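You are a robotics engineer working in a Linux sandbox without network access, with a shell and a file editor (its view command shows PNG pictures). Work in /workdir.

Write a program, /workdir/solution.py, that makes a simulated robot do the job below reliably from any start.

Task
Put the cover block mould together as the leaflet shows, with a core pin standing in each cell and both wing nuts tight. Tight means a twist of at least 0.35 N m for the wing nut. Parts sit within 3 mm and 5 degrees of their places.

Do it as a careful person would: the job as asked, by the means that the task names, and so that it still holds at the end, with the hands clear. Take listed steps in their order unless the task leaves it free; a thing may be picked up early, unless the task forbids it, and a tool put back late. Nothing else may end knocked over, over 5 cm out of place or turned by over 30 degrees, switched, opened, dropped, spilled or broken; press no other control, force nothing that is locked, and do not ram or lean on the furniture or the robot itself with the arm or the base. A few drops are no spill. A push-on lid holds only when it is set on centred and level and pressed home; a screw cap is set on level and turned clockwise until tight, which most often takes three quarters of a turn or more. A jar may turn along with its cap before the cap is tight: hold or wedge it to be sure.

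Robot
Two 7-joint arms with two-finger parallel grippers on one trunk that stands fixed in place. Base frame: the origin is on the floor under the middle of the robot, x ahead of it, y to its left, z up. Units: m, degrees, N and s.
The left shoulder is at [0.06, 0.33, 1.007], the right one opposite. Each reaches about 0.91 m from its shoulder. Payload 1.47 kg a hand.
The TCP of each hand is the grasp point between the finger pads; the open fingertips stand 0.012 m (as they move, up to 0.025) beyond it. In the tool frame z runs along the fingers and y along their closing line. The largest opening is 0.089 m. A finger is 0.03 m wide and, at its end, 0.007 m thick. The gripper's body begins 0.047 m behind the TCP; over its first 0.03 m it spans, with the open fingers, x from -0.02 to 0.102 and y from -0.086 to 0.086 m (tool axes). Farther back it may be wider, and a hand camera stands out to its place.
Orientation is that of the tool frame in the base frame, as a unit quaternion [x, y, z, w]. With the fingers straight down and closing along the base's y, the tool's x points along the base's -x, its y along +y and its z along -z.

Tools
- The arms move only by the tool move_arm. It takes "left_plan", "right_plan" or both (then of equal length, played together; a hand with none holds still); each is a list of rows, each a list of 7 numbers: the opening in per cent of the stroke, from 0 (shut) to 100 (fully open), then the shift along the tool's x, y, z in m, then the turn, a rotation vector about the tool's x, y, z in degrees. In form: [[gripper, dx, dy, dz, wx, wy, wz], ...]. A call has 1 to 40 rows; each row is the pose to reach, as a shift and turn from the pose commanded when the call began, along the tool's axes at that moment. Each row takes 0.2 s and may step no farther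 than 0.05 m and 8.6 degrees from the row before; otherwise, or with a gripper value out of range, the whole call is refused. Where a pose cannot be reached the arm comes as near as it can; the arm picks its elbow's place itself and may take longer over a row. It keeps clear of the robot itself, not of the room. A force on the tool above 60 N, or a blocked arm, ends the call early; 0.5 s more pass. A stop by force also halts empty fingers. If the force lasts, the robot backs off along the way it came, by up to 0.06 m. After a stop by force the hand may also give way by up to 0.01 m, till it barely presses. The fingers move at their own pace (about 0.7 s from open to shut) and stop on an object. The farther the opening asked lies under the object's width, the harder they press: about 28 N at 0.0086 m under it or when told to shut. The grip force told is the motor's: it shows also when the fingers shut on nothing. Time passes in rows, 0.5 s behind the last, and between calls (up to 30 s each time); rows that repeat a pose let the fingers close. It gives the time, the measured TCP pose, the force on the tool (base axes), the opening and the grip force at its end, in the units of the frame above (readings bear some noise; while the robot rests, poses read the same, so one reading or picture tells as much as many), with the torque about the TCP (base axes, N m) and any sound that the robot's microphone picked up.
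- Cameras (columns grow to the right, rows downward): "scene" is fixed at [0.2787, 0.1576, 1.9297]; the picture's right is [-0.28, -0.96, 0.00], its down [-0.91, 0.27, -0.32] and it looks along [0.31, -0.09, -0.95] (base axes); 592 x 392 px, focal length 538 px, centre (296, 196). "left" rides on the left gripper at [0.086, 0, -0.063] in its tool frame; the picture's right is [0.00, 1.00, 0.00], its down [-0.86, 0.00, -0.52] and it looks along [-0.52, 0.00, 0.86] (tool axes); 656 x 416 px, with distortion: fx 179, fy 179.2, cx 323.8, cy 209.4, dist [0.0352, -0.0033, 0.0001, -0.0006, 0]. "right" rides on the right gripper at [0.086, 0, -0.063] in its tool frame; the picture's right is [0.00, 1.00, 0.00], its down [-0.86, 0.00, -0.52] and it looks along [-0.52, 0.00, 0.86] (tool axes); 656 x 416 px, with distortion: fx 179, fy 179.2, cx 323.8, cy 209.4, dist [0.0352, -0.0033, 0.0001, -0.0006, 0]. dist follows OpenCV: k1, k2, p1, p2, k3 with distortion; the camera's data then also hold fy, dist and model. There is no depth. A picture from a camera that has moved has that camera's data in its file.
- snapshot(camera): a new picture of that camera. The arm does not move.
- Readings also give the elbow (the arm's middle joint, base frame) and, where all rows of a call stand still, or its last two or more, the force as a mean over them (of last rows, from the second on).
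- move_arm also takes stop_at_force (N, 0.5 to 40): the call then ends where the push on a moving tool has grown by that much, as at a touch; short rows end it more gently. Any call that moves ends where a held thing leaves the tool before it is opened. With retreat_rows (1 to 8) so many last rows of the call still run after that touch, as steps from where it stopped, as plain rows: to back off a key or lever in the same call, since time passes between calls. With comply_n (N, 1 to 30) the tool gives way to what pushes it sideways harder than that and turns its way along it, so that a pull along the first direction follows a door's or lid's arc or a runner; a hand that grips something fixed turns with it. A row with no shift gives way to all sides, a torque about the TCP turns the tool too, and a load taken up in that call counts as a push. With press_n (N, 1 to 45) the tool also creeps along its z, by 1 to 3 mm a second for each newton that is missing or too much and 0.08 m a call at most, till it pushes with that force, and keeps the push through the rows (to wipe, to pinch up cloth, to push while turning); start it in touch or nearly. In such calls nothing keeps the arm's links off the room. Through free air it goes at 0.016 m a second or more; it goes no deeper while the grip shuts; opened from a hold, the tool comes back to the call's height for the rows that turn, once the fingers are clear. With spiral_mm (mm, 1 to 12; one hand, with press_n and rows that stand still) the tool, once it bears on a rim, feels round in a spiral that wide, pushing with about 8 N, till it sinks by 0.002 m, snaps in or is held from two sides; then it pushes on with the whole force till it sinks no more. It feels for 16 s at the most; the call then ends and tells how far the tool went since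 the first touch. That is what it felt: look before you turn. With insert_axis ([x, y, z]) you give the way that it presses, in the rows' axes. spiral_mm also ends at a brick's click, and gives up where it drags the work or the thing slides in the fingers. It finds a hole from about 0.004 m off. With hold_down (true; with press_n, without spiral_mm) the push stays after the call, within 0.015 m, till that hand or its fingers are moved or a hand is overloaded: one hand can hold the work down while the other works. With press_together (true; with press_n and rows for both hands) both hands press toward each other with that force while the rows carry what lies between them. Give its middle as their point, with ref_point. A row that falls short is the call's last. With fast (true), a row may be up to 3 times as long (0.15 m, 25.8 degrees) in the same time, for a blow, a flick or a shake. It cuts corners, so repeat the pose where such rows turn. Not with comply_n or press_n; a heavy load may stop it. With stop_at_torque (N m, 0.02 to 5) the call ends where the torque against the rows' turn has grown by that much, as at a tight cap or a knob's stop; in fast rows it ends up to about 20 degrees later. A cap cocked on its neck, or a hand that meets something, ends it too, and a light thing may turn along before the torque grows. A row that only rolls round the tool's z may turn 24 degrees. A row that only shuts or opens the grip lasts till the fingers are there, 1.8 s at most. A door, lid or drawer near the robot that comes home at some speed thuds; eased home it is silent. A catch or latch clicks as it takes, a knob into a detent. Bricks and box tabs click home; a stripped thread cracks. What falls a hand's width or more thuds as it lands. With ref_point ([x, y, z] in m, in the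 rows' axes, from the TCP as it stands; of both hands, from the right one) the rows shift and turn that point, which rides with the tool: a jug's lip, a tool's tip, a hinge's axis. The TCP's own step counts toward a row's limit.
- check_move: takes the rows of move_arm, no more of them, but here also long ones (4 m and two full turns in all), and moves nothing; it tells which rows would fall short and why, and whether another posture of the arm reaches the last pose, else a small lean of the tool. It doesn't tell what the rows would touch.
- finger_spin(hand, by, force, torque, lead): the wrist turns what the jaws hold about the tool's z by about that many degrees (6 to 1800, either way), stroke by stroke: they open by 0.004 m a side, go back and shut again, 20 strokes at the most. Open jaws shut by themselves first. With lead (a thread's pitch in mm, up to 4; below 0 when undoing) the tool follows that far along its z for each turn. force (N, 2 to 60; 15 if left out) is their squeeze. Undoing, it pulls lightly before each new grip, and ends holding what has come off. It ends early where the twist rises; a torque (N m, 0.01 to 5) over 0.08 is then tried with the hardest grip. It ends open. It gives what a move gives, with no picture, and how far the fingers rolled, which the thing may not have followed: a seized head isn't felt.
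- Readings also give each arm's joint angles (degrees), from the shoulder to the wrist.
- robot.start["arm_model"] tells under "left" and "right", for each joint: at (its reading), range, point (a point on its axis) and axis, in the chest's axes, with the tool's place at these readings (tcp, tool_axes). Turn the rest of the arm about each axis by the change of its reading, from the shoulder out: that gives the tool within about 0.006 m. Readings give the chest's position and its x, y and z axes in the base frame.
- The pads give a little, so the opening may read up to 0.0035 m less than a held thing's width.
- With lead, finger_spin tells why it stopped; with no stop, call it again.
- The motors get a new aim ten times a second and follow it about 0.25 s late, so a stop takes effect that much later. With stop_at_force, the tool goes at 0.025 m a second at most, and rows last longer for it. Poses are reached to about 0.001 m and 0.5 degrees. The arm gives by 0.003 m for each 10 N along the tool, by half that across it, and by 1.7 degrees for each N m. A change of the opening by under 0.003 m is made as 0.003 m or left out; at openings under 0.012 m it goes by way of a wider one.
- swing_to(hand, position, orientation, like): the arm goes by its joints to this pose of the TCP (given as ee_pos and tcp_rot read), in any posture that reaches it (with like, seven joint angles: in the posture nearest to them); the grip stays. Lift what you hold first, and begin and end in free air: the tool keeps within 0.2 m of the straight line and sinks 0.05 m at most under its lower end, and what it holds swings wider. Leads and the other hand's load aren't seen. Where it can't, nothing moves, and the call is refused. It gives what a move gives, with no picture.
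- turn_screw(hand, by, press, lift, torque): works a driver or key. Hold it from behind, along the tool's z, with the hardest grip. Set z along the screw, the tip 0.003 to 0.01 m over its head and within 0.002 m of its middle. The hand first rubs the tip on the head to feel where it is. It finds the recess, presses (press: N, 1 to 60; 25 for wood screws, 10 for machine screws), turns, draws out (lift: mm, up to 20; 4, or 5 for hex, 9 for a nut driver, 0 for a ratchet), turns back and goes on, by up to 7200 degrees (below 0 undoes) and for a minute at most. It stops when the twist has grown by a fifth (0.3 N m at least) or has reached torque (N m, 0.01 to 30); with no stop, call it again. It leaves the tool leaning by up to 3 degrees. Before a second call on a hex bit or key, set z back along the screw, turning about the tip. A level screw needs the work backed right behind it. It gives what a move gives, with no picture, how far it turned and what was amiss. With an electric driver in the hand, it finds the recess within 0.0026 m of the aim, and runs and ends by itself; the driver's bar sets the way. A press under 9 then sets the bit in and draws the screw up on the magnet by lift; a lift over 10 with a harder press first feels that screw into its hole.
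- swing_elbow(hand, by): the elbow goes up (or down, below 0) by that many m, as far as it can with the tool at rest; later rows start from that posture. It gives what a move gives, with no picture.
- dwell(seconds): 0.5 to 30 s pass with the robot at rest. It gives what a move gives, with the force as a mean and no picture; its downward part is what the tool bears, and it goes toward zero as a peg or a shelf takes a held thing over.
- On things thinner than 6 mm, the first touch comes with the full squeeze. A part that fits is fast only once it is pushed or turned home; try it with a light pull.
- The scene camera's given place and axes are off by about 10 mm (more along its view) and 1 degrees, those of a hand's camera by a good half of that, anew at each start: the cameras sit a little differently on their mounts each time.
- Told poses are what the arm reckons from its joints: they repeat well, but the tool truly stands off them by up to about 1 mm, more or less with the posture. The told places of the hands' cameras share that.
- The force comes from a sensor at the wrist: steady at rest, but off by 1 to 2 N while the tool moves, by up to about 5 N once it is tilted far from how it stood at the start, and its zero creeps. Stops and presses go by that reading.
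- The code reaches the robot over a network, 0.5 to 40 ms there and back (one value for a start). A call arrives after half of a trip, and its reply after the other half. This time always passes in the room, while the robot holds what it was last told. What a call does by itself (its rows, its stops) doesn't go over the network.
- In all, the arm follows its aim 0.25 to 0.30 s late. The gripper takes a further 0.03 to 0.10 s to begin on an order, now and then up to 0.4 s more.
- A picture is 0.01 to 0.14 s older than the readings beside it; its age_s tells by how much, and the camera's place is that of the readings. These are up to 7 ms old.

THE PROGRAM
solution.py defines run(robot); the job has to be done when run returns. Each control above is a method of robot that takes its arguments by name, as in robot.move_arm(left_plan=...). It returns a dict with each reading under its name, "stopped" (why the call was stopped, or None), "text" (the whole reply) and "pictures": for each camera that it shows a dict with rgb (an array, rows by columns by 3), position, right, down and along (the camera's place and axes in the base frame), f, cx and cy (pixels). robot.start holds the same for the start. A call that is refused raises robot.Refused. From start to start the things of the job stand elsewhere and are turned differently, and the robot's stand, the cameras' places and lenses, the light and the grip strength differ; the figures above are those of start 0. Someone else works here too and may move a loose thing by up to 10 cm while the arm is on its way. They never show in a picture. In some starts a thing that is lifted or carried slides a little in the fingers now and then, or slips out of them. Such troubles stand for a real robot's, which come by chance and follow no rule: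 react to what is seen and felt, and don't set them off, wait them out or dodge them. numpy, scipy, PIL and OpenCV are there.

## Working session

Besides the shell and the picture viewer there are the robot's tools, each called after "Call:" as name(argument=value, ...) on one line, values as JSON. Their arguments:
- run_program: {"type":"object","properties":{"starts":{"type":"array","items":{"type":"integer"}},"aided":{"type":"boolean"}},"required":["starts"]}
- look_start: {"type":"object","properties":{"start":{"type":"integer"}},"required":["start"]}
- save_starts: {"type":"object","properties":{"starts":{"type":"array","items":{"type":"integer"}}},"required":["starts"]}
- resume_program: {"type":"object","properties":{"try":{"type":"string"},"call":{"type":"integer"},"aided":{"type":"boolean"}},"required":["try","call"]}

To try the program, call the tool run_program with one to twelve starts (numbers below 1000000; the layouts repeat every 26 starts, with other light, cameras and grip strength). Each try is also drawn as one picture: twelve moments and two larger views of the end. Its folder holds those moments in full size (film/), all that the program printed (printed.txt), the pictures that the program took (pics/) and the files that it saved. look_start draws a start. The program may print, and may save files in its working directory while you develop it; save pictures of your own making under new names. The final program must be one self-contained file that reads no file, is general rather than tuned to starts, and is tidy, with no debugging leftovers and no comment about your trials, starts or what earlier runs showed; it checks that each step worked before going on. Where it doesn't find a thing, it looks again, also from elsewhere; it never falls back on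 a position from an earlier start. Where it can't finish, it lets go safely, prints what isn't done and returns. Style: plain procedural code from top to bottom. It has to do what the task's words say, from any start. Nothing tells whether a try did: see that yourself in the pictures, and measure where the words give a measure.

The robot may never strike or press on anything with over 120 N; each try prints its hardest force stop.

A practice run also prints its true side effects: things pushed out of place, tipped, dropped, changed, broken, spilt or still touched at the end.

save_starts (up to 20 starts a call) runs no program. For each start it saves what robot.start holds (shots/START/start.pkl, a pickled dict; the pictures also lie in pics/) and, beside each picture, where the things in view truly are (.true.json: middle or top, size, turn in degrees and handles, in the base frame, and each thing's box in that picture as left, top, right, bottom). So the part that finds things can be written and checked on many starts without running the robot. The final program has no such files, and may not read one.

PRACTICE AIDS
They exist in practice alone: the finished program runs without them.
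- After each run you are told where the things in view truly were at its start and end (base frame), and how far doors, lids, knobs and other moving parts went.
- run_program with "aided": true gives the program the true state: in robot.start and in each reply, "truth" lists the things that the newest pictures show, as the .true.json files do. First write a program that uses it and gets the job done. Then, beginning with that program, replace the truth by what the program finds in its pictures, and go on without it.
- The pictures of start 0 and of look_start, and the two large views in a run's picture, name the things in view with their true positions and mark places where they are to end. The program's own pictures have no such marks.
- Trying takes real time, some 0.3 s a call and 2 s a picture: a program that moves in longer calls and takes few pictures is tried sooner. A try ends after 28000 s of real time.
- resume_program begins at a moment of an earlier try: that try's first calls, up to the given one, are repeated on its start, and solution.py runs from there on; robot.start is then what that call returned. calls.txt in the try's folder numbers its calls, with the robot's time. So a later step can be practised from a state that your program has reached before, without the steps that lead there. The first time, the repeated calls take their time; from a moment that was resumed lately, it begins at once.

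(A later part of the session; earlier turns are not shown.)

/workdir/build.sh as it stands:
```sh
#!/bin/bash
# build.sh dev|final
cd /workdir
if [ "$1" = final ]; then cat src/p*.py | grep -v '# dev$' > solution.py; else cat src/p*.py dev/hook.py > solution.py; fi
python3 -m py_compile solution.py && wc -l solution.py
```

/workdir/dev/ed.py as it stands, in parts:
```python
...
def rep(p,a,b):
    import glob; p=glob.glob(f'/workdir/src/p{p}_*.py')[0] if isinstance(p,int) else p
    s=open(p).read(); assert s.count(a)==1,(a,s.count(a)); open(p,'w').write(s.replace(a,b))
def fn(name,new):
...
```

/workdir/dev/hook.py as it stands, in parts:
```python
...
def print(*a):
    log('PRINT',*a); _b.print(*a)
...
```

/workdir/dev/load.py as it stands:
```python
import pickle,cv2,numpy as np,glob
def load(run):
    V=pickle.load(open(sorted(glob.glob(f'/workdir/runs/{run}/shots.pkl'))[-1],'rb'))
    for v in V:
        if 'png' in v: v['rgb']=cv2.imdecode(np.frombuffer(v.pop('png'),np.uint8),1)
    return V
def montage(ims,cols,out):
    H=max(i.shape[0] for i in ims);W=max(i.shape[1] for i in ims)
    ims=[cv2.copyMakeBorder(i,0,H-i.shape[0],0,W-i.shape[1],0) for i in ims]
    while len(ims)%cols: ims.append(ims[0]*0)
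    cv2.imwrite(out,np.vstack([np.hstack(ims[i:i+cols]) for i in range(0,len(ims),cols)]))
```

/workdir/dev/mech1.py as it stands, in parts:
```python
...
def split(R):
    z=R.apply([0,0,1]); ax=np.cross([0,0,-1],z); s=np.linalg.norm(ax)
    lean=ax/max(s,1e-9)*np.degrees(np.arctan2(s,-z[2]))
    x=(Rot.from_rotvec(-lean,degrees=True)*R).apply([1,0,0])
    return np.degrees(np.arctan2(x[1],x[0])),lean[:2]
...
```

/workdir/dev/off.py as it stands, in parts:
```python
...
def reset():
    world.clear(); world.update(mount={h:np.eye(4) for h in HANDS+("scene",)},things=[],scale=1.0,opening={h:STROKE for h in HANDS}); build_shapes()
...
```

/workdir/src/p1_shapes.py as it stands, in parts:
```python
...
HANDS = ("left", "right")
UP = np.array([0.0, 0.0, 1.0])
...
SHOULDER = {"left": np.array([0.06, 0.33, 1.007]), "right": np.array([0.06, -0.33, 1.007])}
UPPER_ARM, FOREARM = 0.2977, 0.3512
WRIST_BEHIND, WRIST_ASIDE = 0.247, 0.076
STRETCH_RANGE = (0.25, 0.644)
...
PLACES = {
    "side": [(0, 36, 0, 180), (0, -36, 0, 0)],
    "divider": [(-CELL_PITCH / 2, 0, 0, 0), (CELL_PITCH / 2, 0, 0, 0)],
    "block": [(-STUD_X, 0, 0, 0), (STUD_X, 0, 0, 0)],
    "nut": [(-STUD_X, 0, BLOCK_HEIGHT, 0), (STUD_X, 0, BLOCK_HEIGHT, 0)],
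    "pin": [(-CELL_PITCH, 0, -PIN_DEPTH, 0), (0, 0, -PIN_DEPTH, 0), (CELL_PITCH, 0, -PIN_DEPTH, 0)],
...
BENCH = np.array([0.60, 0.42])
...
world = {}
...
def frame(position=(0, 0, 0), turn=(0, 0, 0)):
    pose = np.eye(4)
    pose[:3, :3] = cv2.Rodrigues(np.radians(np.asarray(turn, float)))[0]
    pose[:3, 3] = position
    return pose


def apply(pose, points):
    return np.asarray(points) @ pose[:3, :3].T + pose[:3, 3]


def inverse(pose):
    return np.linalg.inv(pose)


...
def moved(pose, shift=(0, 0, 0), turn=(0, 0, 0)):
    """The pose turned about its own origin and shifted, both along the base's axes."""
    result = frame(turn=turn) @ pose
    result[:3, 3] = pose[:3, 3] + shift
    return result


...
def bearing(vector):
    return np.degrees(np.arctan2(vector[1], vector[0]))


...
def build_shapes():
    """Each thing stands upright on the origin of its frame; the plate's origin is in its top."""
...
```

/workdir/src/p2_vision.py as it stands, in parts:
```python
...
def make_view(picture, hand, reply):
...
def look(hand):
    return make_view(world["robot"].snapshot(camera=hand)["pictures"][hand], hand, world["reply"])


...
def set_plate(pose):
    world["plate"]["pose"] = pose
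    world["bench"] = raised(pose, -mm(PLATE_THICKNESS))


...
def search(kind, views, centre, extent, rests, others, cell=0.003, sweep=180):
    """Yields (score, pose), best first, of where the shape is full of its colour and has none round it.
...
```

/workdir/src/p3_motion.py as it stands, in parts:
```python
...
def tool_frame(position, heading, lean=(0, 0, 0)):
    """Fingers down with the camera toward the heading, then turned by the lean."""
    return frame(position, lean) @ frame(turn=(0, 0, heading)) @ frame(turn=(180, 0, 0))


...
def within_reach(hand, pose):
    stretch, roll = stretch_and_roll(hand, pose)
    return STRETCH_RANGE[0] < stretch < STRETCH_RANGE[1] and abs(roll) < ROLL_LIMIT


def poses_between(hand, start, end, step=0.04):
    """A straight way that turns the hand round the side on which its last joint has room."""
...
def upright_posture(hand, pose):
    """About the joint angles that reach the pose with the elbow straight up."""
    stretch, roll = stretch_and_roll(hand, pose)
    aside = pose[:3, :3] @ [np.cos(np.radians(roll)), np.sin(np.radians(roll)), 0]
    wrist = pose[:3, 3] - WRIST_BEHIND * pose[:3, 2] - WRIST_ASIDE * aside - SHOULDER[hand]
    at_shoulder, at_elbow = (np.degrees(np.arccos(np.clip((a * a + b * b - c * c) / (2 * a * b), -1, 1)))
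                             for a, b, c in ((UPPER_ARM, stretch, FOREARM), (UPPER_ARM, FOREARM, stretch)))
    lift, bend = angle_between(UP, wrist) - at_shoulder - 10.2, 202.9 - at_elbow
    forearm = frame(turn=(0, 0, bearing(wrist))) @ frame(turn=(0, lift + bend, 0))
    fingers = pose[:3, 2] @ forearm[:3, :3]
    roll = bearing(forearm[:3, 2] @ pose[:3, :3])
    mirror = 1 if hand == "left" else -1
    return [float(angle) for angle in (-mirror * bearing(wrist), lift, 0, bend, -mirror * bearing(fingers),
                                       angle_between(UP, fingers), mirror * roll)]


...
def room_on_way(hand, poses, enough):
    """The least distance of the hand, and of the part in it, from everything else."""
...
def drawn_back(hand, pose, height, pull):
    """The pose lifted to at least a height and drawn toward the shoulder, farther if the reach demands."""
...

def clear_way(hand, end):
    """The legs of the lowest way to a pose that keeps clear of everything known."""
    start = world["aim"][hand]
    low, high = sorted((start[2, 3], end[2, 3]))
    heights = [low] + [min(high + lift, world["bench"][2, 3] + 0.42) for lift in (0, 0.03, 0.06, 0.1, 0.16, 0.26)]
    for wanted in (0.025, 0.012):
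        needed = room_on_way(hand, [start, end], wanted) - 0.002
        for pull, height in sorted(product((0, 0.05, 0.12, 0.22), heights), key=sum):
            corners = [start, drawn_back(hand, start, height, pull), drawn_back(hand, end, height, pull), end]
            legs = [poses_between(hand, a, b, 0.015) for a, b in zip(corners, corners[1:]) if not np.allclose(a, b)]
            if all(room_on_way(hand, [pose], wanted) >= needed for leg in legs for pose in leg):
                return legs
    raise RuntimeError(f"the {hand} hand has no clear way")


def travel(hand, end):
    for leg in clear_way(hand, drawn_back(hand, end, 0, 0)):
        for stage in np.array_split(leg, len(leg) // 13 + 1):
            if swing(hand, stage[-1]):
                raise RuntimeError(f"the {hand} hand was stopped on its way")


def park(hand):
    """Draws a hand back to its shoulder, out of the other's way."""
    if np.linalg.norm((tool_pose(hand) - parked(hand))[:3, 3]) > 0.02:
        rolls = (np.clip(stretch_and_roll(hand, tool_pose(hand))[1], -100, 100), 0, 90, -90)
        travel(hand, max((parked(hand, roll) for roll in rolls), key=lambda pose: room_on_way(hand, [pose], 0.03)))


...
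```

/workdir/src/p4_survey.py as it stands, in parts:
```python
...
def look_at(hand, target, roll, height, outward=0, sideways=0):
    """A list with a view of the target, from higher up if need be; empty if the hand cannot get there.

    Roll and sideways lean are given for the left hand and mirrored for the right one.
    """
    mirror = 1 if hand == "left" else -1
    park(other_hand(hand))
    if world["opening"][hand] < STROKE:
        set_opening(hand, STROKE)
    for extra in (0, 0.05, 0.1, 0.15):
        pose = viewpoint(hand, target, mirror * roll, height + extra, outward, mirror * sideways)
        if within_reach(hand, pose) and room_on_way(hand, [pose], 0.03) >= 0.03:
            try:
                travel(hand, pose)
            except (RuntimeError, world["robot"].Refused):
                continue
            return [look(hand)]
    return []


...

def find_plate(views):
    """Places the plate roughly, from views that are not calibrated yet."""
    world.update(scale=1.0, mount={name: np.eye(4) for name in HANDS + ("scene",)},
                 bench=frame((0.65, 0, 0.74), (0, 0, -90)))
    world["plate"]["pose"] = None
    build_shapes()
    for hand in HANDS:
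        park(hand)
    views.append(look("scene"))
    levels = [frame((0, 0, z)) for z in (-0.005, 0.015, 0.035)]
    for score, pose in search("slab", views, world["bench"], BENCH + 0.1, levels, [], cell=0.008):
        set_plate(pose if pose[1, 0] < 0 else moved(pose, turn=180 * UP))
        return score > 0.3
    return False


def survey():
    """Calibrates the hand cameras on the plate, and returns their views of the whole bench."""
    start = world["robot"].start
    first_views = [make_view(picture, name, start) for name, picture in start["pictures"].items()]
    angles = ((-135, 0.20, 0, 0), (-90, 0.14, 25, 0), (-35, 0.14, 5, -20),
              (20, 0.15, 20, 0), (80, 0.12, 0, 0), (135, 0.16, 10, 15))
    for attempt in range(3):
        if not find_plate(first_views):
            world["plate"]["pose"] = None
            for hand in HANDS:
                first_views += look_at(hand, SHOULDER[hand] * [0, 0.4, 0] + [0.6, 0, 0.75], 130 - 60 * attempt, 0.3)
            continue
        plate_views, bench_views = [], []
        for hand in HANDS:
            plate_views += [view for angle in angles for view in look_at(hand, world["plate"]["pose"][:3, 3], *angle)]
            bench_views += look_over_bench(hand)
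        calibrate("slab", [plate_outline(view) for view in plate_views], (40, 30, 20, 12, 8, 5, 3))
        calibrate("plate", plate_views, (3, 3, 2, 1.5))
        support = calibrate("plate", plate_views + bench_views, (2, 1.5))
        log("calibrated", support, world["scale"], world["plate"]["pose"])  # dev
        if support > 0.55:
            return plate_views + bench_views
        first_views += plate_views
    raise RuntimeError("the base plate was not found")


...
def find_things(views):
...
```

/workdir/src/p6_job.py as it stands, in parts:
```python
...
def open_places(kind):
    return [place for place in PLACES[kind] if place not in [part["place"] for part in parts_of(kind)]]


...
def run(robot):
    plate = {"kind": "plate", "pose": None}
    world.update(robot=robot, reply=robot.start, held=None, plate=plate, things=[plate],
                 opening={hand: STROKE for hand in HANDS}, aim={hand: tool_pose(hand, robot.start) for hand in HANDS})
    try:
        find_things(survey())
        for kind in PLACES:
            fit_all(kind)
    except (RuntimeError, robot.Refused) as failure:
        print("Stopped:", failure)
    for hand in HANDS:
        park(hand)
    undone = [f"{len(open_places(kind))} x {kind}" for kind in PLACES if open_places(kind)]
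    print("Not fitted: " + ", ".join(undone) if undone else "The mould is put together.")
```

```bash
cd /workdir && cat dev/hook.py dev/ed.py dev/lg.sh dev/off.py dev/tr.py; ls runs | tail -20; ls runs/016_start5 runs/016_start6
```

```text
# ================= DEV HOOK
import pickle as _pk, builtins as _b, time as _t, traceback as _tb
_SH=[]
def log(*a):
    a=[f"<{x[0,3]:.4f} {x[1,3]:.4f} {x[2,3]:.4f} y{bearing(x[:3,0]):.1f} t{angle_between(x[:3,2],UP):.1f}>" if isinstance(x,np.ndarray) and x.shape==(4,4) else round(float(x),3) if isinstance(x,(float,np.floating)) else x for x in a]
    with open('log.txt','a') as f: f.write(' '.join(str(np.round(x,4)) if isinstance(x,(np.ndarray,float)) else str(x) for x in a)+'\n')
def print(*a):
    log('PRINT',*a); _b.print(*a)
class _Spy:
    def __init__(s,r): s.r=r; s.start=r.start; s.Refused=r.Refused; s.last=r.start; s.n=0
    def __getattr__(s,name):
        def f(**kw):
            import sys
            fr=sys._getframe(1); st=[]
            while fr and fr.f_code.co_name!='run': st.append(fr.f_code.co_name); fr=fr.f_back
            tag='/'.join(x for x in st[::-1] if x not in('call','follow','look','move_straight','<listcomp>','fit_all','swing','look_at'))
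            try: r=getattr(s.r,name)(**kw)
            except Exception as e:
                log('REFUSED',tag,name,e); raise
            s.n+=1
            if name=='snapshot':
                c=kw['camera']; v=dict(r['pictures'][c]); v.update(tag=tag,hand=c,truth=r.get('truth'),n=s.n,reply={k:x for k,x in s.last.items() if k.startswith(('left','right'))})
                v['world']=_pk.dumps({k:x for k,x in world.items() if k in('scale','mount','things','table','held')},2) if not any('views' in t for t in world.get('things',[])) else None
                v['png']=cv2.imencode('.png',v.pop('rgb'))[1].tobytes(); _SH.append(v)
                log(f'#{s.n} snap {len(_SH)-1} {c} {tag}')
            elif 'time_s' in r:
                h=kw.get('hand') or ('left' if 'left_plan' in kw else 'right'); e=''
                if name=='move_arm':
                    rows=kw[h+'_plan']; want=world['aim'][h]@frame(rows[-1][1:4],rows[-1][4:]); got=tool_pose(h,r)
                    e=f"n{len(rows)} g{rows[-1][0]*.887:.0f} err{np.round((got-want)[:3,3]*1000,1)} {np.linalg.norm(turn_of(got@inverse(want))):.1f}d sr{stretch_and_roll(h,got)[0]:.3f},{stretch_and_roll(h,got)[1]:.0f}"
                if name=='swing_to':
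                    got=tool_pose(h,r); want=frame(kw['position'],Rotation.from_quat(kw['orientation']).as_rotvec(degrees=True))
                    e=f"SW err{np.round((got-want)[:3,3]*1000,1)} {np.linalg.norm(turn_of(got@inverse(want))):.1f}d sr{stretch_and_roll(h,got)[0]:.3f},{stretch_and_roll(h,got)[1]:.0f} dj{np.abs(np.subtract(kw['like'],r[h+'_joint angles'])).max():.0f}"
                ex=[l for l in r['text'].split('\n') if l.strip() and not l.startswith(('left','right','chest','time_s','stopped','truth'))]
                if ex: e+=' TEXT '+' | '.join(ex)[:400]
                o={k:x for k,x in kw.items() if not k.endswith('plan') and k not in('hand','position','orientation','like')}
                log(f"#{s.n} t{r['time_s']:.0f} {tag} {h[0]} {r[h+'_ee_pos']} {e} {o or ''} F{r[h+'_force']} M{r[h+'_moment']} gap{r[h+'_finger_gap']*1000:.1f}/{r[h+'_gripper_force']} j{np.round(r[h+'_joint angles']).astype(int).tolist()}"+(f" STOP {r['stopped'][11:100]}" if r['stopped'] else ''))
                s.last=r
            r=dict(r); r.pop('truth',None)
            return r
        return f
_run=run
def run(robot):
    t=_t.process_time()
    try: _run(_Spy(robot))
    except Exception:
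        log(_tb.format_exc()); raise
    finally:
        log('cpu',_t.process_time()-t); _pk.dump(_SH,open('shots.pkl','wb'))
def sub(p,a,b,new):
    import glob; p=glob.glob(f'/workdir/src/p{p}_*.py')[0]
    s=open(p).read(); i=s.index(a); j=s.index(b,i+1) if b else len(s)
    open(p,'w').write(s[:i]+new+s[j:])
def rep(p,a,b):
    import glob; p=glob.glob(f'/workdir/src/p{p}_*.py')[0] if isinstance(p,int) else p
    s=open(p).read(); assert s.count(a)==1,(a,s.count(a)); open(p,'w').write(s.replace(a,b))
def fn(name,new):
    "replace (or with new='' delete) a top-level function"
    import glob,re
    for p in glob.glob('/workdir/src/p*.py'):
        s=open(p).read(); m=re.search(r'^def '+name+r'\(.*?(?=\n\n\n|\Z)',s,re.S|re.M)
        if m:
            tail=s[m.end():]
            if not new.strip(): open(p,'w').write((s[:m.start()]+tail.lstrip('\n')).rstrip('\n')+'\n'); return
            open(p,'w').write(s[:m.start()]+new.strip('\n')+(tail or '\n')); return
    raise KeyError(name)
#!/bin/bash
# lg.sh run [width] : non-call lines, one line per PLAN
grep -E "^[^#]|TEXT|snap.*(take|aim|set_down|work_on$|closely)" /workdir/runs/$1/log.txt | grep -v "^   found" | sed -E 's/^#[0-9]+ snap ([0-9]+) .*/[\1]/; s/recognise [a-z]+ /r /; s/<[^>]*>//; s/np.float64|array//g; s/in hand change/ih/; s/ +/ /g; s/\[ /[/g; s/\. ?\]/]/g; s/^#([0-9]+) .*TEXT(.{60}).*/#\1\2/; s/(\.[0-9]{2})[0-9] /\1 /g; s/0\./\./g' | tr '\n' ' ' | sed 's/PLAN/\nPLAN/g; s/PRINT/\n  PRINT/g; s/  */ /g' | cut -c1-${2:-420}; echo
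import sys,glob,pickle,time; sys.path.insert(0,'/workdir/dev')
from load import *
for f in sorted(glob.glob('/workdir/src/p*.py')): exec(compile(open(f).read(),f,'exec'))
np.set_printoptions(suppress=True,linewidth=200,precision=4)
def reset():
    world.clear(); world.update(mount={h:np.eye(4) for h in HANDS+("scene",)},things=[],scale=1.0,opening={h:STROKE for h in HANDS}); build_shapes()
def views_of(V):
    out=[]
    for v in V:
        w=make_view(v,v['hand'],v['reply']); w['rgb']=v['rgb']; w['truth']=v.get('truth'); w['tag']=v['tag']; out.append(w)
    return out
NAMES={'mould side':'side','divider plate':'divider','end block':'block','core pin':'pin','wing nut':'nut','leaflet':'leaflet','concrete cover block':'cube'}
def truth_things(V):
    T=list({(t['name'],tuple(t['centre'])):t for v in V for t in v['truth']}.values())
    return [dict(kind=NAMES[t['name']],pose=frame(t['centre'][:2]+[t['foot_top_z'][0]],(0,0,t['yaw'])),size=t['size']) for t in T if t['name'] in NAMES]
def overlay(view,things,k=2,grip=True):
    im=cv2.resize(view['rgb'][:,:,::-1],None,fx=k,fy=k,interpolation=cv2.INTER_CUBIC)
    for t in things:
        if t['pose'] is None: continue
        sh=world['shapes'][t['kind']]; P=apply(t['pose'],sh['edges'][:,0]); eye=camera_pose(view)[:3,3]
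        ok=~hidden(sh['edges'][:,0],apply(inverse(t['pose']),eye),sh['planes'])
        for x,y in (pixels_of(view,P[ok])+.5)*k-.5:
            if 0<=x<im.shape[1]-1 and 0<=y<im.shape[0]-1: im[int(round(y)),int(round(x))]=(0,255,255)
    if grip and view['gripper']:
        for s in gripper_solids(view.get('gap',STROKE)):
            cv2.polylines(im,[cv2.convexHull(np.clip(pixels_of(view,apply(view['tool'],s))*k,-3000,3000).astype(np.int32))],True,(255,0,255))
    return im[::-1,::-1].copy() if view['hand']!='scene' else im
def log(*a):
    if VERB: print(*[f"<{x[0,3]:.4f} {x[1,3]:.4f} {x[2,3]:.4f} y{bearing(x[:3,0]):.1f} t{angle_between(x[:3,2],UP):.1f}>" if isinstance(x,np.ndarray) and x.shape==(4,4) else round(float(x),3) if isinstance(x,(float,np.floating)) else x for x in a])
VERB=True
def restore(V,i):
    reset(); world.update(pickle.loads(V[i]['world'])); build_shapes()
    world['plate']=world['things'][0]; set_plate(world['plate']['pose']); world['reply']=dict(V[i]['reply'],stopped=None); world['robot']=Fake(); world['aim']={h:tool_pose(h) for h in HANDS}
class Fake:
    class Refused(Exception): pass
    def put(s,h,p,gap=None):
        r=dict(world['reply']); r[h+'_ee_pos']=p[:3,3].tolist(); r[h+'_tcp_rot']=Rotation.from_matrix(p[:3,:3]).as_quat().tolist()
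        if gap is not None: r[h+'_finger_gap']=gap
        return r
    def swing_to(s,hand,position,orientation,like):
        p=frame(position,Rotation.from_quat(orientation).as_rotvec(degrees=True)); log('  swing',hand,p,np.round(stretch_and_roll(hand,p),3)); return s.put(hand,p)
    def move_arm(s,**kw):
        h='left' if 'left_plan' in kw else 'right'; row=kw[h+'_plan'][-1]
        return s.put(h,tool_pose(h)@frame(row[1:4],row[4:]),row[0]*STROKE/100 if row[0] else s.width)
import sys; sys.path.insert(0,'/workdir/dev')
from load import *
V=load(sys.argv[1]); last=None
seen=set()
for i,v in enumerate(V):
    for t in v['truth'] or []:
        k=(t['name'],tuple(t['centre']),t['yaw'],t.get('tilt'))
        if sys.argv[2] in t['name'] and k not in seen: seen.add(k); print(i,'#%d'%v['n'],v['tag'][-20:],*k)
013_start10
013_start11
013_start12
013_start2
013_start3
013_start4
013_start5
013_start6
013_start7
013_start8
013_start9
014_start25
015_start0
015_start1
016_start0
016_start2
016_start3
016_start4
016_start5
016_start6
runs/016_start5:
calls.txt
film
film.png
log.txt
pics
printed.txt
shots.pkl
solution.py

runs/016_start6:
calls.txt
film
film.png
log.txt
pics
printed.txt
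shots.pkl
solution.py
```

```bash
cd /workdir && cat runs/016_start5/printed.txt | cut -c1-200 | tail -60; cat runs/016_start6/log.txt | cut -c1-400 | head -30
```

```text
Setback: a side slipped out of the fingers
Setback: a block slipped out of the fingers
Setback: a block lies where it cannot be gripped
Setback: a block lies where it cannot be gripped
Setback: a block lies where it cannot be gripped
Setback: a block lies where it cannot be gripped
Stopped: too many setbacks with the blocks
Not fitted: 1 x block, 2 x nut, 3 x pin
#1 t2 survey/find_plate/park/travel l [0.3597, 0.2776, 1.0574] SW err[-0.3  0.5 -0.6] 0.3d sr0.375,-127 dj2  F[0.0, 0.1, 0.0] M[0.0, 0.0, 0.01] gap88.8/0.0 j[12, -34, -1, 133, 0, 81, -126]
#2 t3 survey/find_plate/park/travel l [0.2994, 0.36, 1.0699] SW err[-0.6  0.3 -0.1] 0.2d sr0.351,-100 dj1  F[-0.1, -0.2, 0.0] M[0.02, -0.02, 0.0] gap88.8/0.1 j[-8, -47, 1, 138, 0, 89, -100]
#3 t4 survey/find_plate/park/travel r [0.3623, -0.1757, 1.0885] SW err[29.8 76.1  9.3] 30.0d sr0.422,137 dj18 TEXT the right forearm leant on something, up to 41 N | stops so far: 1  F[-0.2, -0.3, -0.2] M[0.05, -0.01, 0.0] gap88.8/0.2 j[31, -27, -3, 122, -1, 84, -136] STOP ght hand): the arm was blocked; the commanded pose is now the measured one
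PRINT Stopped: the right hand was stopped on its way
#4 t6 park/travel r [0.3601, -0.1812, 1.087] SW err[28.9 86.5  7.7] 33.5d sr0.419,136 dj21 TEXT the right forearm leant on something, up to 31 N | hardest press of base, trunk or arm so far: 31 N | stops so far: 2  F[0.0, 0.1, 0.0] M[-0.01, -0.01, 0.0] gap88.8/0.0 j[24, -27, 2, 123, 1, 85, -136] STOP ght hand): the arm was blocked (forearm on something outside); the commanded pose is now 
Traceback (most recent call last):
  File "solution.py", line 1392, in run
    try: _run(_Spy(robot))
         ~~~~^^^^^^^^^^^^^
  File "solution.py", line 1344, in run
    park(hand)
    ~~~~^^^^^^
  File "solution.py", line 822, in park
    travel(hand, max((parked(hand, roll) for roll in rolls), key=lambda pose: room_on_way(hand, [pose], 0.03)))
    ~~~~~~^^^^^^^^^^^^^^^^^^^^^^^^^^^^^^^^^^^^^^^^^^^^^^^^^^^^^^^^^^^^^^^^^^^^^^^^^^^^^^^^^^^^^^^^^^^^^^^^^^^^^
  File "solution.py", line 815, in travel
    raise RuntimeError(f"the {hand} hand was stopped on its way")
RuntimeError: the right hand was stopped on its way

cpu 0.124
```

View /workdir/runs/016_start6/film.png

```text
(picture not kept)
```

```bash
cd /workdir && ls shots | head -40; ls shots/6 shots/6/pics; python3 - <<'E'
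import pickle
s=pickle.load(open('shots/6/start.pkl','rb'))
for k,v in s.items():
    if k not in('pictures','text'): print(k,v)
E
cat shots/6/pics/*scene*.true.json | head -c 3000
```

```text
0
1
10
11
12
13
14
15
16
17
18
19
2
20
21
22
23
24
25
26
3
4
42
5
52
6
7
8
9
shots/6:
pics
start.pkl

shots/6/pics:
000_left.json
000_left.png
000_left.true.json
000_right.json
000_right.png
000_right.true.json
000_scene.json
000_scene.png
000_scene.true.json
stopped None
time_s 0.0
left_ee_pos [0.4201, 0.1945, 1.046]
left_tcp_rot [0.002, 1.0, -0.001, 0.001]
left_force [0.0, 0.0, 0.0]
left_moment [0.0, 0.0, 0.0]
left_finger_gap 0.0888
left_gripper_force 0.1
left_joint angles [63.0, -23.4, -35.2, 122.3, -13.5, 77.4, -147.1]
left_elbow [0.052, 0.4118, 1.2931]
right_ee_pos [0.369, -0.1304, 1.0896]
right_tcp_rot [0.0, 1.0, 0.001, 0.0]
right_force [0.0, 0.0, 0.0]
right_moment [0.0, 0.0, 0.0]
right_finger_gap 0.0888
right_gripper_force 0.0
right_joint angles [37.6, -21.4, -3.8, 117.9, -1.4, 83.3, -145.8]
right_elbow [0.0159, -0.3682, 1.2992]
chest position [-0.0, 0.0001, 1.0071]
chest axes [[1.0, 0.0, 0.0], [0.0, 1.0, 0.0], [0.0, 0.0, 1.0]]
arm_model {'left': {'at': [62.96, -23.35, -35.16, 122.26, -13.54, 77.38, -147.13], 'range': [[-175.0, 175.0], [-116.0, 118.0], [-175.0, 175.0], [-3.0, 181.0], [-175.0, 175.0], [-95.0, 178.0], [-175.0, 175.0]], 'point': [[0.06, 0.33, 0.0], [0.06, 0.33, 0.0], [0.0072, 0.4335, 0.269], [0.052, 0.4121, 0.286], [0.3559, 0.2361, 0.2856], [0.3559, 0.2361, 0.2856], [0.4198, 0.1945, 0.1888]], 'axis': [[0.0, 0.0, -1.0], [0.8907, 0.4546, 0.0], [0.1802, -0.3531, -0.9181], [0.4878, 0.8426, -0.2283], [-0.8185, 0.5324, 0.2159], [0.5453, 0.8382, 0.0003], [-0.0024, 0.0012, 1.0]], 'slides': [False, False, False, False, False, False, False], 'tcp': [0.4202, 0.1944, 0.039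], 'tool_axes': [[-1.0, 0.0031, -0.0024], [0.0031, 1.0, -0.0012], [0.0024, -0.0012, -1.0]]}, 'right': {'at': [37.59, -21.36, -3.81, 117.95, -1.35, 83.33, -145.77], 'range': [[-175.0, 175.0], [-116.0, 118.0], [-175.0, 175.0], [-3.0, 181.0], [-175.0, 175.0], [-95.0, 178.0], [-175.0, 175.0]], 'point': [[0.06, -0.33, 0.0], [0.06, -0.33, 0.0], [-0.0246, -0.3951, 0.2729], [0.0162, -0.3681, 0.292], [0.3061, -0.1734, 0.3294], [0.3061, -0.1734, 0.3294], [0.3689, -0.1306, 0.2324]], 'axis': [[0.0, 0.0, 1.0], [-0.61, 0.7924, 0.0], [-0.2886, -0.2222, 0.9313], [-0.5596, 0.8284, 0.0242], [0.8215, 0.5584, -0.1154], [-0.562, 0.8271, 0.0008], [0.0002, 0.001, -1.0]], 'slides': [False, False, False, False, False, False, False], 'tcp': [0.369, -0.1304, 0.0827], 'tool_axes': [[-1.0, 0.0006, -0.0002], [0.0006, 1.0, 0.001], [0.0002, 0.001, -1.0]]}}
{"time_s": 0.0, "things": [{"name": "mould side", "centre": [0.802, 0.273, 0.761], "size": [0.253, 0.022, 0.04], "yaw": -86.0, "tilt": 0, "foot_top_z": [0.741, 0.781], "box": [283, 71, 370, 147]}, {"name": "divider plate", "centre": [0.576, -0.015, 0.777], "size": [0.006, 0.057, 0.061], "yaw": -89.0, "tilt": 0, "foot_top_z": [0.747, 0.808], "box": [339, 248, 360, 270]}, {"name": "end block", "centre": [0.44, 0.164, 0.766], "size": [0.045, 0.093, 0.05], "yaw": 156.0, "tilt": 0, "foot_top_z": [0.741, 0.791], "box": [236, 222, 265, 269]}, {"name": "mould side", "centre": [0.529, 0.437, 0.761], "size": [0.253, 0.022, 0.04], "yaw": -153.0, "tilt": 0, "foot_top_z": [0.741, 0.781], "box": [187, 88, 219, 150]}, {"name": "divider plate", "centre": [0.577, -0.066, 0.777], "size": [0.006, 0.057, 0.061], "yaw": -89.0, "tilt": 0, "foot_top_z": [0.747, 0.808], "box": [356, 264, 377, 286]}, {"name": "end block", "centre": [0.758, -0.004, 0.766], "size": [0.045, 0.093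, 0.05], "yaw": -12.0, "tilt": 0, "foot_top_z": [0.741, 0.791], "box": [381, 175, 422, 220]}, {"name": "core pin", "centre": [0.676, -0.008, 0.785], "size": [0.018, 0.018, 0.077], "yaw": -89.0, "tilt": 0, "foot_top_z": [0.747, 0.824], "box": [375, 217, 385, 227]}, {"name": "core pin", "centre": [0.677, -0.058, 0.785], "size": [0.018, 0.018, 0.077], "yaw": -89.0, "tilt": 0, "foot_top_z": [0.747, 0.824], "box": [392, 233, 403, 243]}, {"name": "core pin", "centre": [0.678, -0.109, 0.785], "size": [0.018, 0.018, 0.077], "yaw": -89.0, "tilt": 0, "foot_top_z": [0.747, 0.824], "box": [409, 249, 421, 258]}, {"name": "wing nut", "centre": [0.709, 0.622, 0.753], "size": [0.052, 0.022, 0.025], "yaw": -8.0, "tilt": 0, "foot_top_z": [0.741, 0.766], "box": [190, 36, 208, 51]}, {"name": "wing nut", "centre": [0.727, -0.198, 0.753], "size": [0.052, 0.022, 0.025], "yaw": -139.0, "tilt": 0, "foot_top_z": [0.741, 0.766], "box": [447, 257, 458, 281]}]}
```

```bash
cd /workdir && cat dev/load.py; cat tmp/t8.py; ./dev/lg.sh 016_start5 600; grep -n "left the tool\|slipped" -B3 runs/016_start5/log.txt | cut -c1-260
```

```text
import pickle,cv2,numpy as np,glob
def load(run):
    V=pickle.load(open(sorted(glob.glob(f'/workdir/runs/{run}/shots.pkl'))[-1],'rb'))
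    for v in V:
        if 'png' in v: v['rgb']=cv2.imdecode(np.frombuffer(v.pop('png'),np.uint8),1)
    return V
def montage(ims,cols,out):
    H=max(i.shape[0] for i in ims);W=max(i.shape[1] for i in ims)
    ims=[cv2.copyMakeBorder(i,0,H-i.shape[0],0,W-i.shape[1],0) for i in ims]
    while len(ims)%cols: ims.append(ims[0]*0)
    cv2.imwrite(out,np.vstack([np.hstack(ims[i:i+cols]) for i in range(0,len(ims),cols)]))
exec(open('/workdir/dev/off.py').read())
CAL=pickle.load(open('tmp/cal2.pkl','rb'))
def err(kind,p,T):
    t=min([t for t in T if t['kind']==kind],key=lambda t:np.linalg.norm((t['pose']-p)[:3,3]))
    a=wrap(bearing(p[:3,0])-bearing(t['pose'][:3,0])); a={'pin':0,'cube':wrap(4*a)/4,'side':a}.get(kind,wrap(2*a)/2)
    return f"{np.linalg.norm((t['pose']-p)[:2,3])*1000:.1f}/{a:.0f}"
for r,c in list(CAL.items())[int(sys.argv[1])::2]:
    reset(); V=load(r); W=views_of(V); T=truth_things(V); world.update(mount=c['mount'],scale=c['scale']); build_shapes()
    world['plate']=dict(kind='plate',pose=None); world['things']=[world['plate']]; set_plate(c['plate']); t=time.time()
    C=W[3:9]+W[14:20]
    o=[r[4:],]
    world['things']+=detect_leaflet(W[3:]); o+=[err('leaflet',world['things'][-1]['pose'],T),round(time.time()-t)]
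    for kind,n,z in (('block',2,0),('side',2,0),('nut',2,0),('pin',3,6),('divider',2,6),('cube',3,0)):
        D=detect(kind,W[3:],world['bench'],0.92*BENCH,[frame(mm([0,0,z]))],things_but())
        o+=[kind]+[err(kind,d['pose'],T) for d in D]
        if kind=='side': o+=[(round(grooves_seen(d['pose'],W[3:],things_but())),round(grooves_seen(d['pose']@frame(turn=180*UP),W[3:],things_but()))) for d in D]
        world['things']+=D[:n]
    print(*o,round(time.time()-t),flush=True)
calibrated .71 .94 
PLAN side (0, 36, 0, 180) ('left', 24, (.041), ([-., -., 0]), ([.679, .074, .756])) None [23] r .98 .93 
 PRINT Setback: a side slipped out of the fingers [24] [25] [26] 
PLAN side (0, 36, 0, 180) ('left', 23, (.041), ([-., ., 0]), ([.679, .074, .756])) None [27] r .99 .92 [28] r .5 .94 ih [.6 -. 3] [-. .5 .1] plate .41 [-.3 .4 0] [. . -.15] short .3 [29] r .98 .98 sits [.5 2.3 -.3] [-1.2 -.2 .3] SITS True 
PLAN side (0, -36, 0, 0) ('left', 19, (.041), ([-., -., 0]), ([.611, .067, .756])) None [30] r .98 .93 [31] r .48 1.0 ih [2.4 -.1 1.2] [-. 1.1 .5] plate .88 [.5 -.1 0] [. . .13] short .7 [32] r .90 .87 sits [.3 1.6 -.5] [.9 -.2 .4] SITS True 
PLAN divider (-28.0, 0, 0, 0) ('right', 55, (.026), ([1., -7., 0]), ([.642, .097, .756])) None [33] r .96 .80 [34] r .44 .90 ih [-.3 -.1 -.3] [. .4 -0] plate .93 [.4 .1 0] [. . -.03] short .4 [35] r .80 .71 sits [-.7 .1 -0] [-.3 .2 .5] SITS True 
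PLAN divider (28.0, 0, 0, 0) ('right', 27, (.026), ([-., -., 0]), ([.647, .044, .756])) None [36] r .82 .73 [37] r .5 .84 ih [-. . -0] [. .7 0] plate .97 [-.1 .1 0] [. . .01] short .3 [38] r .65 .71 sits [-.3 . .5] [-.2 .1 .3] SITS True 
PLAN block (-103.0, 0, 0, 0) ('left', 33, (.062), ([-., ., 0]), ([.635, .168, .756])) None [39] r 1.0 1.0 [40] r .62 1.0 ih [.5 -. -.1] [. .3 -0] plate .84 [-1.1 1. 0] [. . .21] short .2 [41] r 1.0 1.0 sits [-1.9 -.9 -.1] [.2 -.6 .7] SITS True 
PLAN block (103.0, 0, 0, 0) ('right', 114, (.062), ([22., -6., 0]), ([.654, -.026, .756])) None [42] r 1.0 1.0 #198 heard: thud F[1.1, -.4, .6] M[.02, .16, .07] gap.0/20 
 PRINT Setback: a block slipped out of the fingers [43] [44] [45] 
PLAN block (103.0, 0, 0, 0) None None 
 PRINT Setback: a block lies where it cannot be gripped [46] [47] [48] 
PLAN block (103.0, 0, 0, 0) None None 
 PRINT Setback: a block lies where it cannot be gripped [49] [50] [51] 
PLAN block (103.0, 0, 0, 0) None None 
 PRINT Setback: a block lies where it cannot be gripped [52] [53] [54] 
PLAN block (103.0, 0, 0, 0) None None 
 PRINT Setback: a block lies where it cannot be gripped 
 PRINT Stopped: too many setbacks with the blocks 
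 PRINT Not fitted: 1 x block, 2 x nut, 3 x pin cpu 37.805 

85-#71 t108 work_on/take/set_opening l [0.5097, 0.3494, 0.78] n1 g0 err[-0.2 -0.1  0.5] 0.1d sr0.374,-2  F[0.3, -0.5, -0.1] M[0.01, -0.04, -0.01] gap20.8/27.6 j[0, 15, -2, 133, 1, 32, -3]
86-#72 t109 work_on/take/rise l [0.51, 0.3497, 0.8392] n6 g0 err[ 0.1  0.2 -0.3] 0.1d sr0.382,-2  F[0.0, 0.0, -5.2] M[0.0, 0.0, 0.0] gap20.8/27.9 j[0, 7, -3, 131, 1, 41, -2]
87-#73 t110 work_on/insert/travel l [0.4617, 0.347, 0.8421] SW err[ 1.8 -0.3  2.6] 0.5d sr0.334,-2 dj3  F[0.3, 0.1, 0.5] M[-0.03, 0.05, 0.0] gap20.8/0.1 j[0, -1, -3, 142, 0, 40, -2]
88:#74 t111 work_on/insert/travel l [0.4609, 0.347, 0.8425] SW err[-89.4 132.9 -23.4] 49.7d sr0.335,-2 dj65  F[0.3, 0.0, 0.1] M[0.01, 0.04, 0.0] gap0.0/17.8 j[0, -2, -3, 141, 0, 40, -2] STOP ft hand): the held thing left the tool; the commanded pose is now the
89:PRINT Setback: a side slipped out of the fingers
--
258-#195 t296 work_on/take/lower r [0.7771, -0.0952, 0.7856] n15 g62 err[-0.   0.1  0.3] 0.2d sr0.631,64 {'stop_at_force': 8} F[0.9, 0.0, 0.6] M[-0.03, 0.13, 0.05] gap62.0/0.0 j[13, 66, 1, 49, 23, 56, -72]
259-#196 t297 work_on/take/set_opening r [0.777, -0.0953, 0.7855] n1 g0 err[-0.1 -0.   0.2] 0.2d sr0.631,64  F[0.9, -0.2, 0.5] M[-0.03, 0.15, 0.05] gap41.6/28.1 j[13, 66, 1, 49, 23, 56, -72]
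260-#197 t299 work_on/take/rise r [0.7774, -0.0953, 0.845] n7 g0 err[ 0.3 -0.  -0.3] 0.1d sr0.634,62  F[0.9, -0.4, -2.8] M[0.01, 0.14, 0.05] gap41.6/27.5 j[13, 62, 1, 47, 22, 62, -70]
261:#198 t301 work_on/insert/travel r [0.778, -0.0955, 0.9005] SW err[ 0.9 -0.2  4.5] 0.5d sr0.639,61 dj1 TEXT heard: thud  F[1.1, -0.4, 0.6] M[0.02, 0.16, 0.07] gap0.0/20.7 j[12, 60, 1, 42, 21, 68, -68] STOP ght hand): the held thing left the tool; the comman
262:PRINT Setback: a block slipped out of the fingers
```

```bash
cd /workdir && cat > tmp/t20.py <<'E'
exec(open('/workdir/dev/off.py').read())
import json
CAL=pickle.load(open('tmp/cal2.pkl','rb'))
C={int(r.split('start')[1])%26:c for r,c in CAL.items()}
for n in list(range(27))+[42,52]:
    s=pickle.load(open(f'shots/{n}/start.pkl','rb'))
    reset(); world['plate']=dict(kind='plate',pose=None); world['things']=[world['plate']]; world['bench']=frame((0.65, 0, 0.74), (0, 0, -90)); world['reply']=s
    views=[make_view(p,k,s) for k,p in s['pictures'].items()]
    levels = [frame((0, 0, z)) for z in (-0.005, 0.015, 0.035)]
    t=time.time()
    score,pose=next(search("slab", views, world["bench"], BENCH + 0.1, levels, [], cell=0.008),(0,np.eye(4)))
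    pose=pose if pose[1, 0] < 0 else moved(pose, turn=180 * UP)
    u=apply(inverse(pose),SHOULDER['right'])[0]
    c=C.get(n%26)
    print(n,round(float(score),2),round(u,3),*( [((pose-c['plate'])[:3,3]*1000).round(),round(bearing(pose[:3,0])-bearing(c['plate'][:3,0])),round(apply(inverse(c['plate']),SHOULDER['right'])[0],3)] if c else []),round(time.time()-t,1))
E
python3 tmp/t20.py; nproc
```

```text
0 0.69 0.402 [ 10.   4. -17.] -4 0.356 0.8
1 0.8 0.37 [ 16.  13. -18.] -4 0.319 0.8
2 0.81 0.33 [-7. -3. 10.] -1 0.319 0.8
3 0.79 0.378 [-16.  -1.  11.] 2 0.397 0.8
4 0.74 0.392 [-10.   6.   2.] -1 0.372 0.8
5 0.81 0.327 [ 6.  2. -1.] 1 0.342 0.8
6 0.78 0.538 [-7.  2. 18.] -1 0.525 0.8
7 0.8 0.298 [ 7.  2. -9.] 0 0.3 0.8
8 0.75 0.314 [-11.   1.  15.] 1 0.322 0.8
9 0.6 0.335 [  8.  -2. -10.] -1 0.332 0.8
10 0.81 0.386 [-17.   4.  27.] -4 0.34 0.8
11 0.75 0.418 [-15.  -9.   8.] -4 0.383 0.8
12 0.71 0.313 [ 3. -9. -9.] 1 0.335 0.8
13 0.37 0.29 0.8
14 0.82 0.322 0.8
15 0.82 0.418 0.8
16 0.68 0.085 [12. -2. -2.] 1 0.098 0.8
17 0.5 0.274 0.8
18 0.68 0.272 0.8
19 0.8 0.354 0.7
20 0.74 0.397 [-32.   1.  27.] -1 0.39 0.7
21 0.75 0.292 0.7
22 0.69 0.358 0.8
23 0.71 0.254 0.7
24 0.73 0.29 0.8
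25 0.74 0.353 0.8
26 0.79 0.394 [ 18.  -4. -17.] -4 0.356 0.8
42 0.67 0.089 [ 28.  -2. -22.] 1 0.098 0.8
52 0.71 0.394 [ 2. -4.  3.] -4 0.356 0.8
2
```

```bash
cd /workdir && cat > tmp/e1.py <<'E'
exec(open('dev/ed.py').read())
fn('parked','''
def toward_wall(point):
    """How far a point lies along the bench toward the wall at its right end."""
    return (point - world["bench"][:3, 3]) @ world["bench"][:3, 0]


def elbow_excess(hand, pose):
    """By how much the elbow comes too near the wall; as near as the shoulder is always safe."""
    turn, lift = upright_posture(hand, pose)[:2]
    upper_arm = frame(SHOULDER[hand], (0, 0, -turn if hand == "left" else turn)) @ frame(turn=(0, lift + ELBOW_OFFSET, 0))
    allowed = max(toward_wall(SHOULDER[hand]) + 0.02, BENCH[0] - 0.13)
    return max(toward_wall(apply(upper_arm, UPPER_ARM * UP)) - allowed, 0)


def parked(hand, roll=0):
    place = SHOULDER[hand] * [0, 1.09, 0] + [0.30, 0, 1.07]
    place += np.clip(toward_wall(place) - (BENCH[0] - 0.11), 0, 0.08) * np.array([1.6, 0.8, 0])
    return tool_frame(place, bearing(place - SHOULDER[hand]) + roll)
''')
rep(3,'- at_shoulder - 10.2, 202.9 - at_elbow','- at_shoulder - ELBOW_OFFSET, ELBOW_STRAIGHT + 180 - at_elbow')
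rep(1,'WRIST_BEHIND, WRIST_ASIDE','ELBOW_OFFSET, ELBOW_STRAIGHT = 10.2, 22.9\nWRIST_BEHIND, WRIST_ASIDE')
fn('clear_way','''
def clear_way(hand, end):
    """The legs of the lowest way to a pose that keeps clear of everything known; near its ends it may be tighter."""
    start = world["aim"][hand]
    ends = [(pose[:3, 3], room_on_way(hand, [pose], 0.025)) for pose in (start, end)]
    elbow_allowed = max(elbow_excess(hand, start), elbow_excess(hand, end)) + 0.002

    def is_clear(pose, wanted):
        needed = min(wanted, *(room + 0.1 * np.linalg.norm(pose[:3, 3] - point) for point, room in ends))
        return elbow_excess(hand, pose) < elbow_allowed and room_on_way(hand, [pose], wanted) >= needed - 0.003

    low, high = sorted((start[2, 3], end[2, 3]))
    heights = [low] + [min(high + lift, world["bench"][2, 3] + 0.42) for lift in (0, 0.03, 0.06, 0.1, 0.16, 0.26)]
    for wanted in (0.025, 0.012):
        for pull, height in sorted(product((0, 0.05, 0.12, 0.22), heights), key=sum):
            corners = [start, drawn_back(hand, start, height, pull), drawn_back(hand, end, height, pull), end]
            legs = [poses_between(hand, a, b, 0.015) for a, b in zip(corners, corners[1:]) if not np.allclose(a, b)]
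            if all(is_clear(pose, wanted) for leg in legs for pose in leg):
                return legs
    raise RuntimeError(f"the {hand} hand has no clear way")
''')
rep(4,'if within_reach(hand, pose) and room_on_way','if within_reach(hand, pose) and not elbow_excess(hand, pose) and room_on_way')
fn('find_plate','''
def find_plate(views):
    """Places the plate roughly, from views that are not calibrated yet. Till then the wall is taken to be near."""
    world.update(scale=1.0, mount={name: np.eye(4) for name in HANDS + ("scene",)},
                 bench=frame((0.65, 0.2, 0.74), (0, 0, -90)))
    world["plate"]["pose"] = None
    build_shapes()
    levels = [frame((0, 0, z)) for z in (-0.005, 0.015, 0.035)]
    for score, pose in islice(search("slab", views, world["bench"], BENCH + 0.15, levels, [], cell=0.008), 1):
        if score > 0.3:
            set_plate(pose if pose[1, 0] < 0 else moved(pose, turn=180 * UP))
    return world["plate"]["pose"] is not None
''')
rep(4,'''    for attempt in range(3):
        if not find_plate(first_views):
            world["plate"]["pose"] = None
''','''    find_plate(first_views)
    for attempt in range(3):
        for hand in HANDS:
            park(hand)
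        first_views.append(look("scene"))
        if not find_plate(first_views):
''')
fn('fit_all','''
def attempt(action, *arguments):
    """Runs an action and tells whether it went through."""
    try:
        action(*arguments)
        return True
    except (RuntimeError, world["robot"].Refused) as setback:
        print("Setback:", setback)
        return False


def fit_all(kind):
    for _ in range(3 * len(PLACES[kind])):
        if not attempt(work_on, kind, open_places(kind)):
            attempt(recover)
        if not open_places(kind):
            return
    raise RuntimeError(f"the {kind}s could not all be fitted")


def assemble():
    find_things(survey())
    for kind in PLACES:
        fit_all(kind)
''')
rep(6,'''    try:
        find_things(survey())
        for kind in PLACES:
            fit_all(kind)
    except (RuntimeError, robot.Refused) as failure:
        print("Stopped:", failure)
    for hand in HANDS:
        park(hand)
''','''    attempt(assemble)
    for hand in HANDS:
        attempt(park, hand)
''')
E
python3 tmp/e1.py && ./build.sh dev
```

```text
1425 solution.py
```

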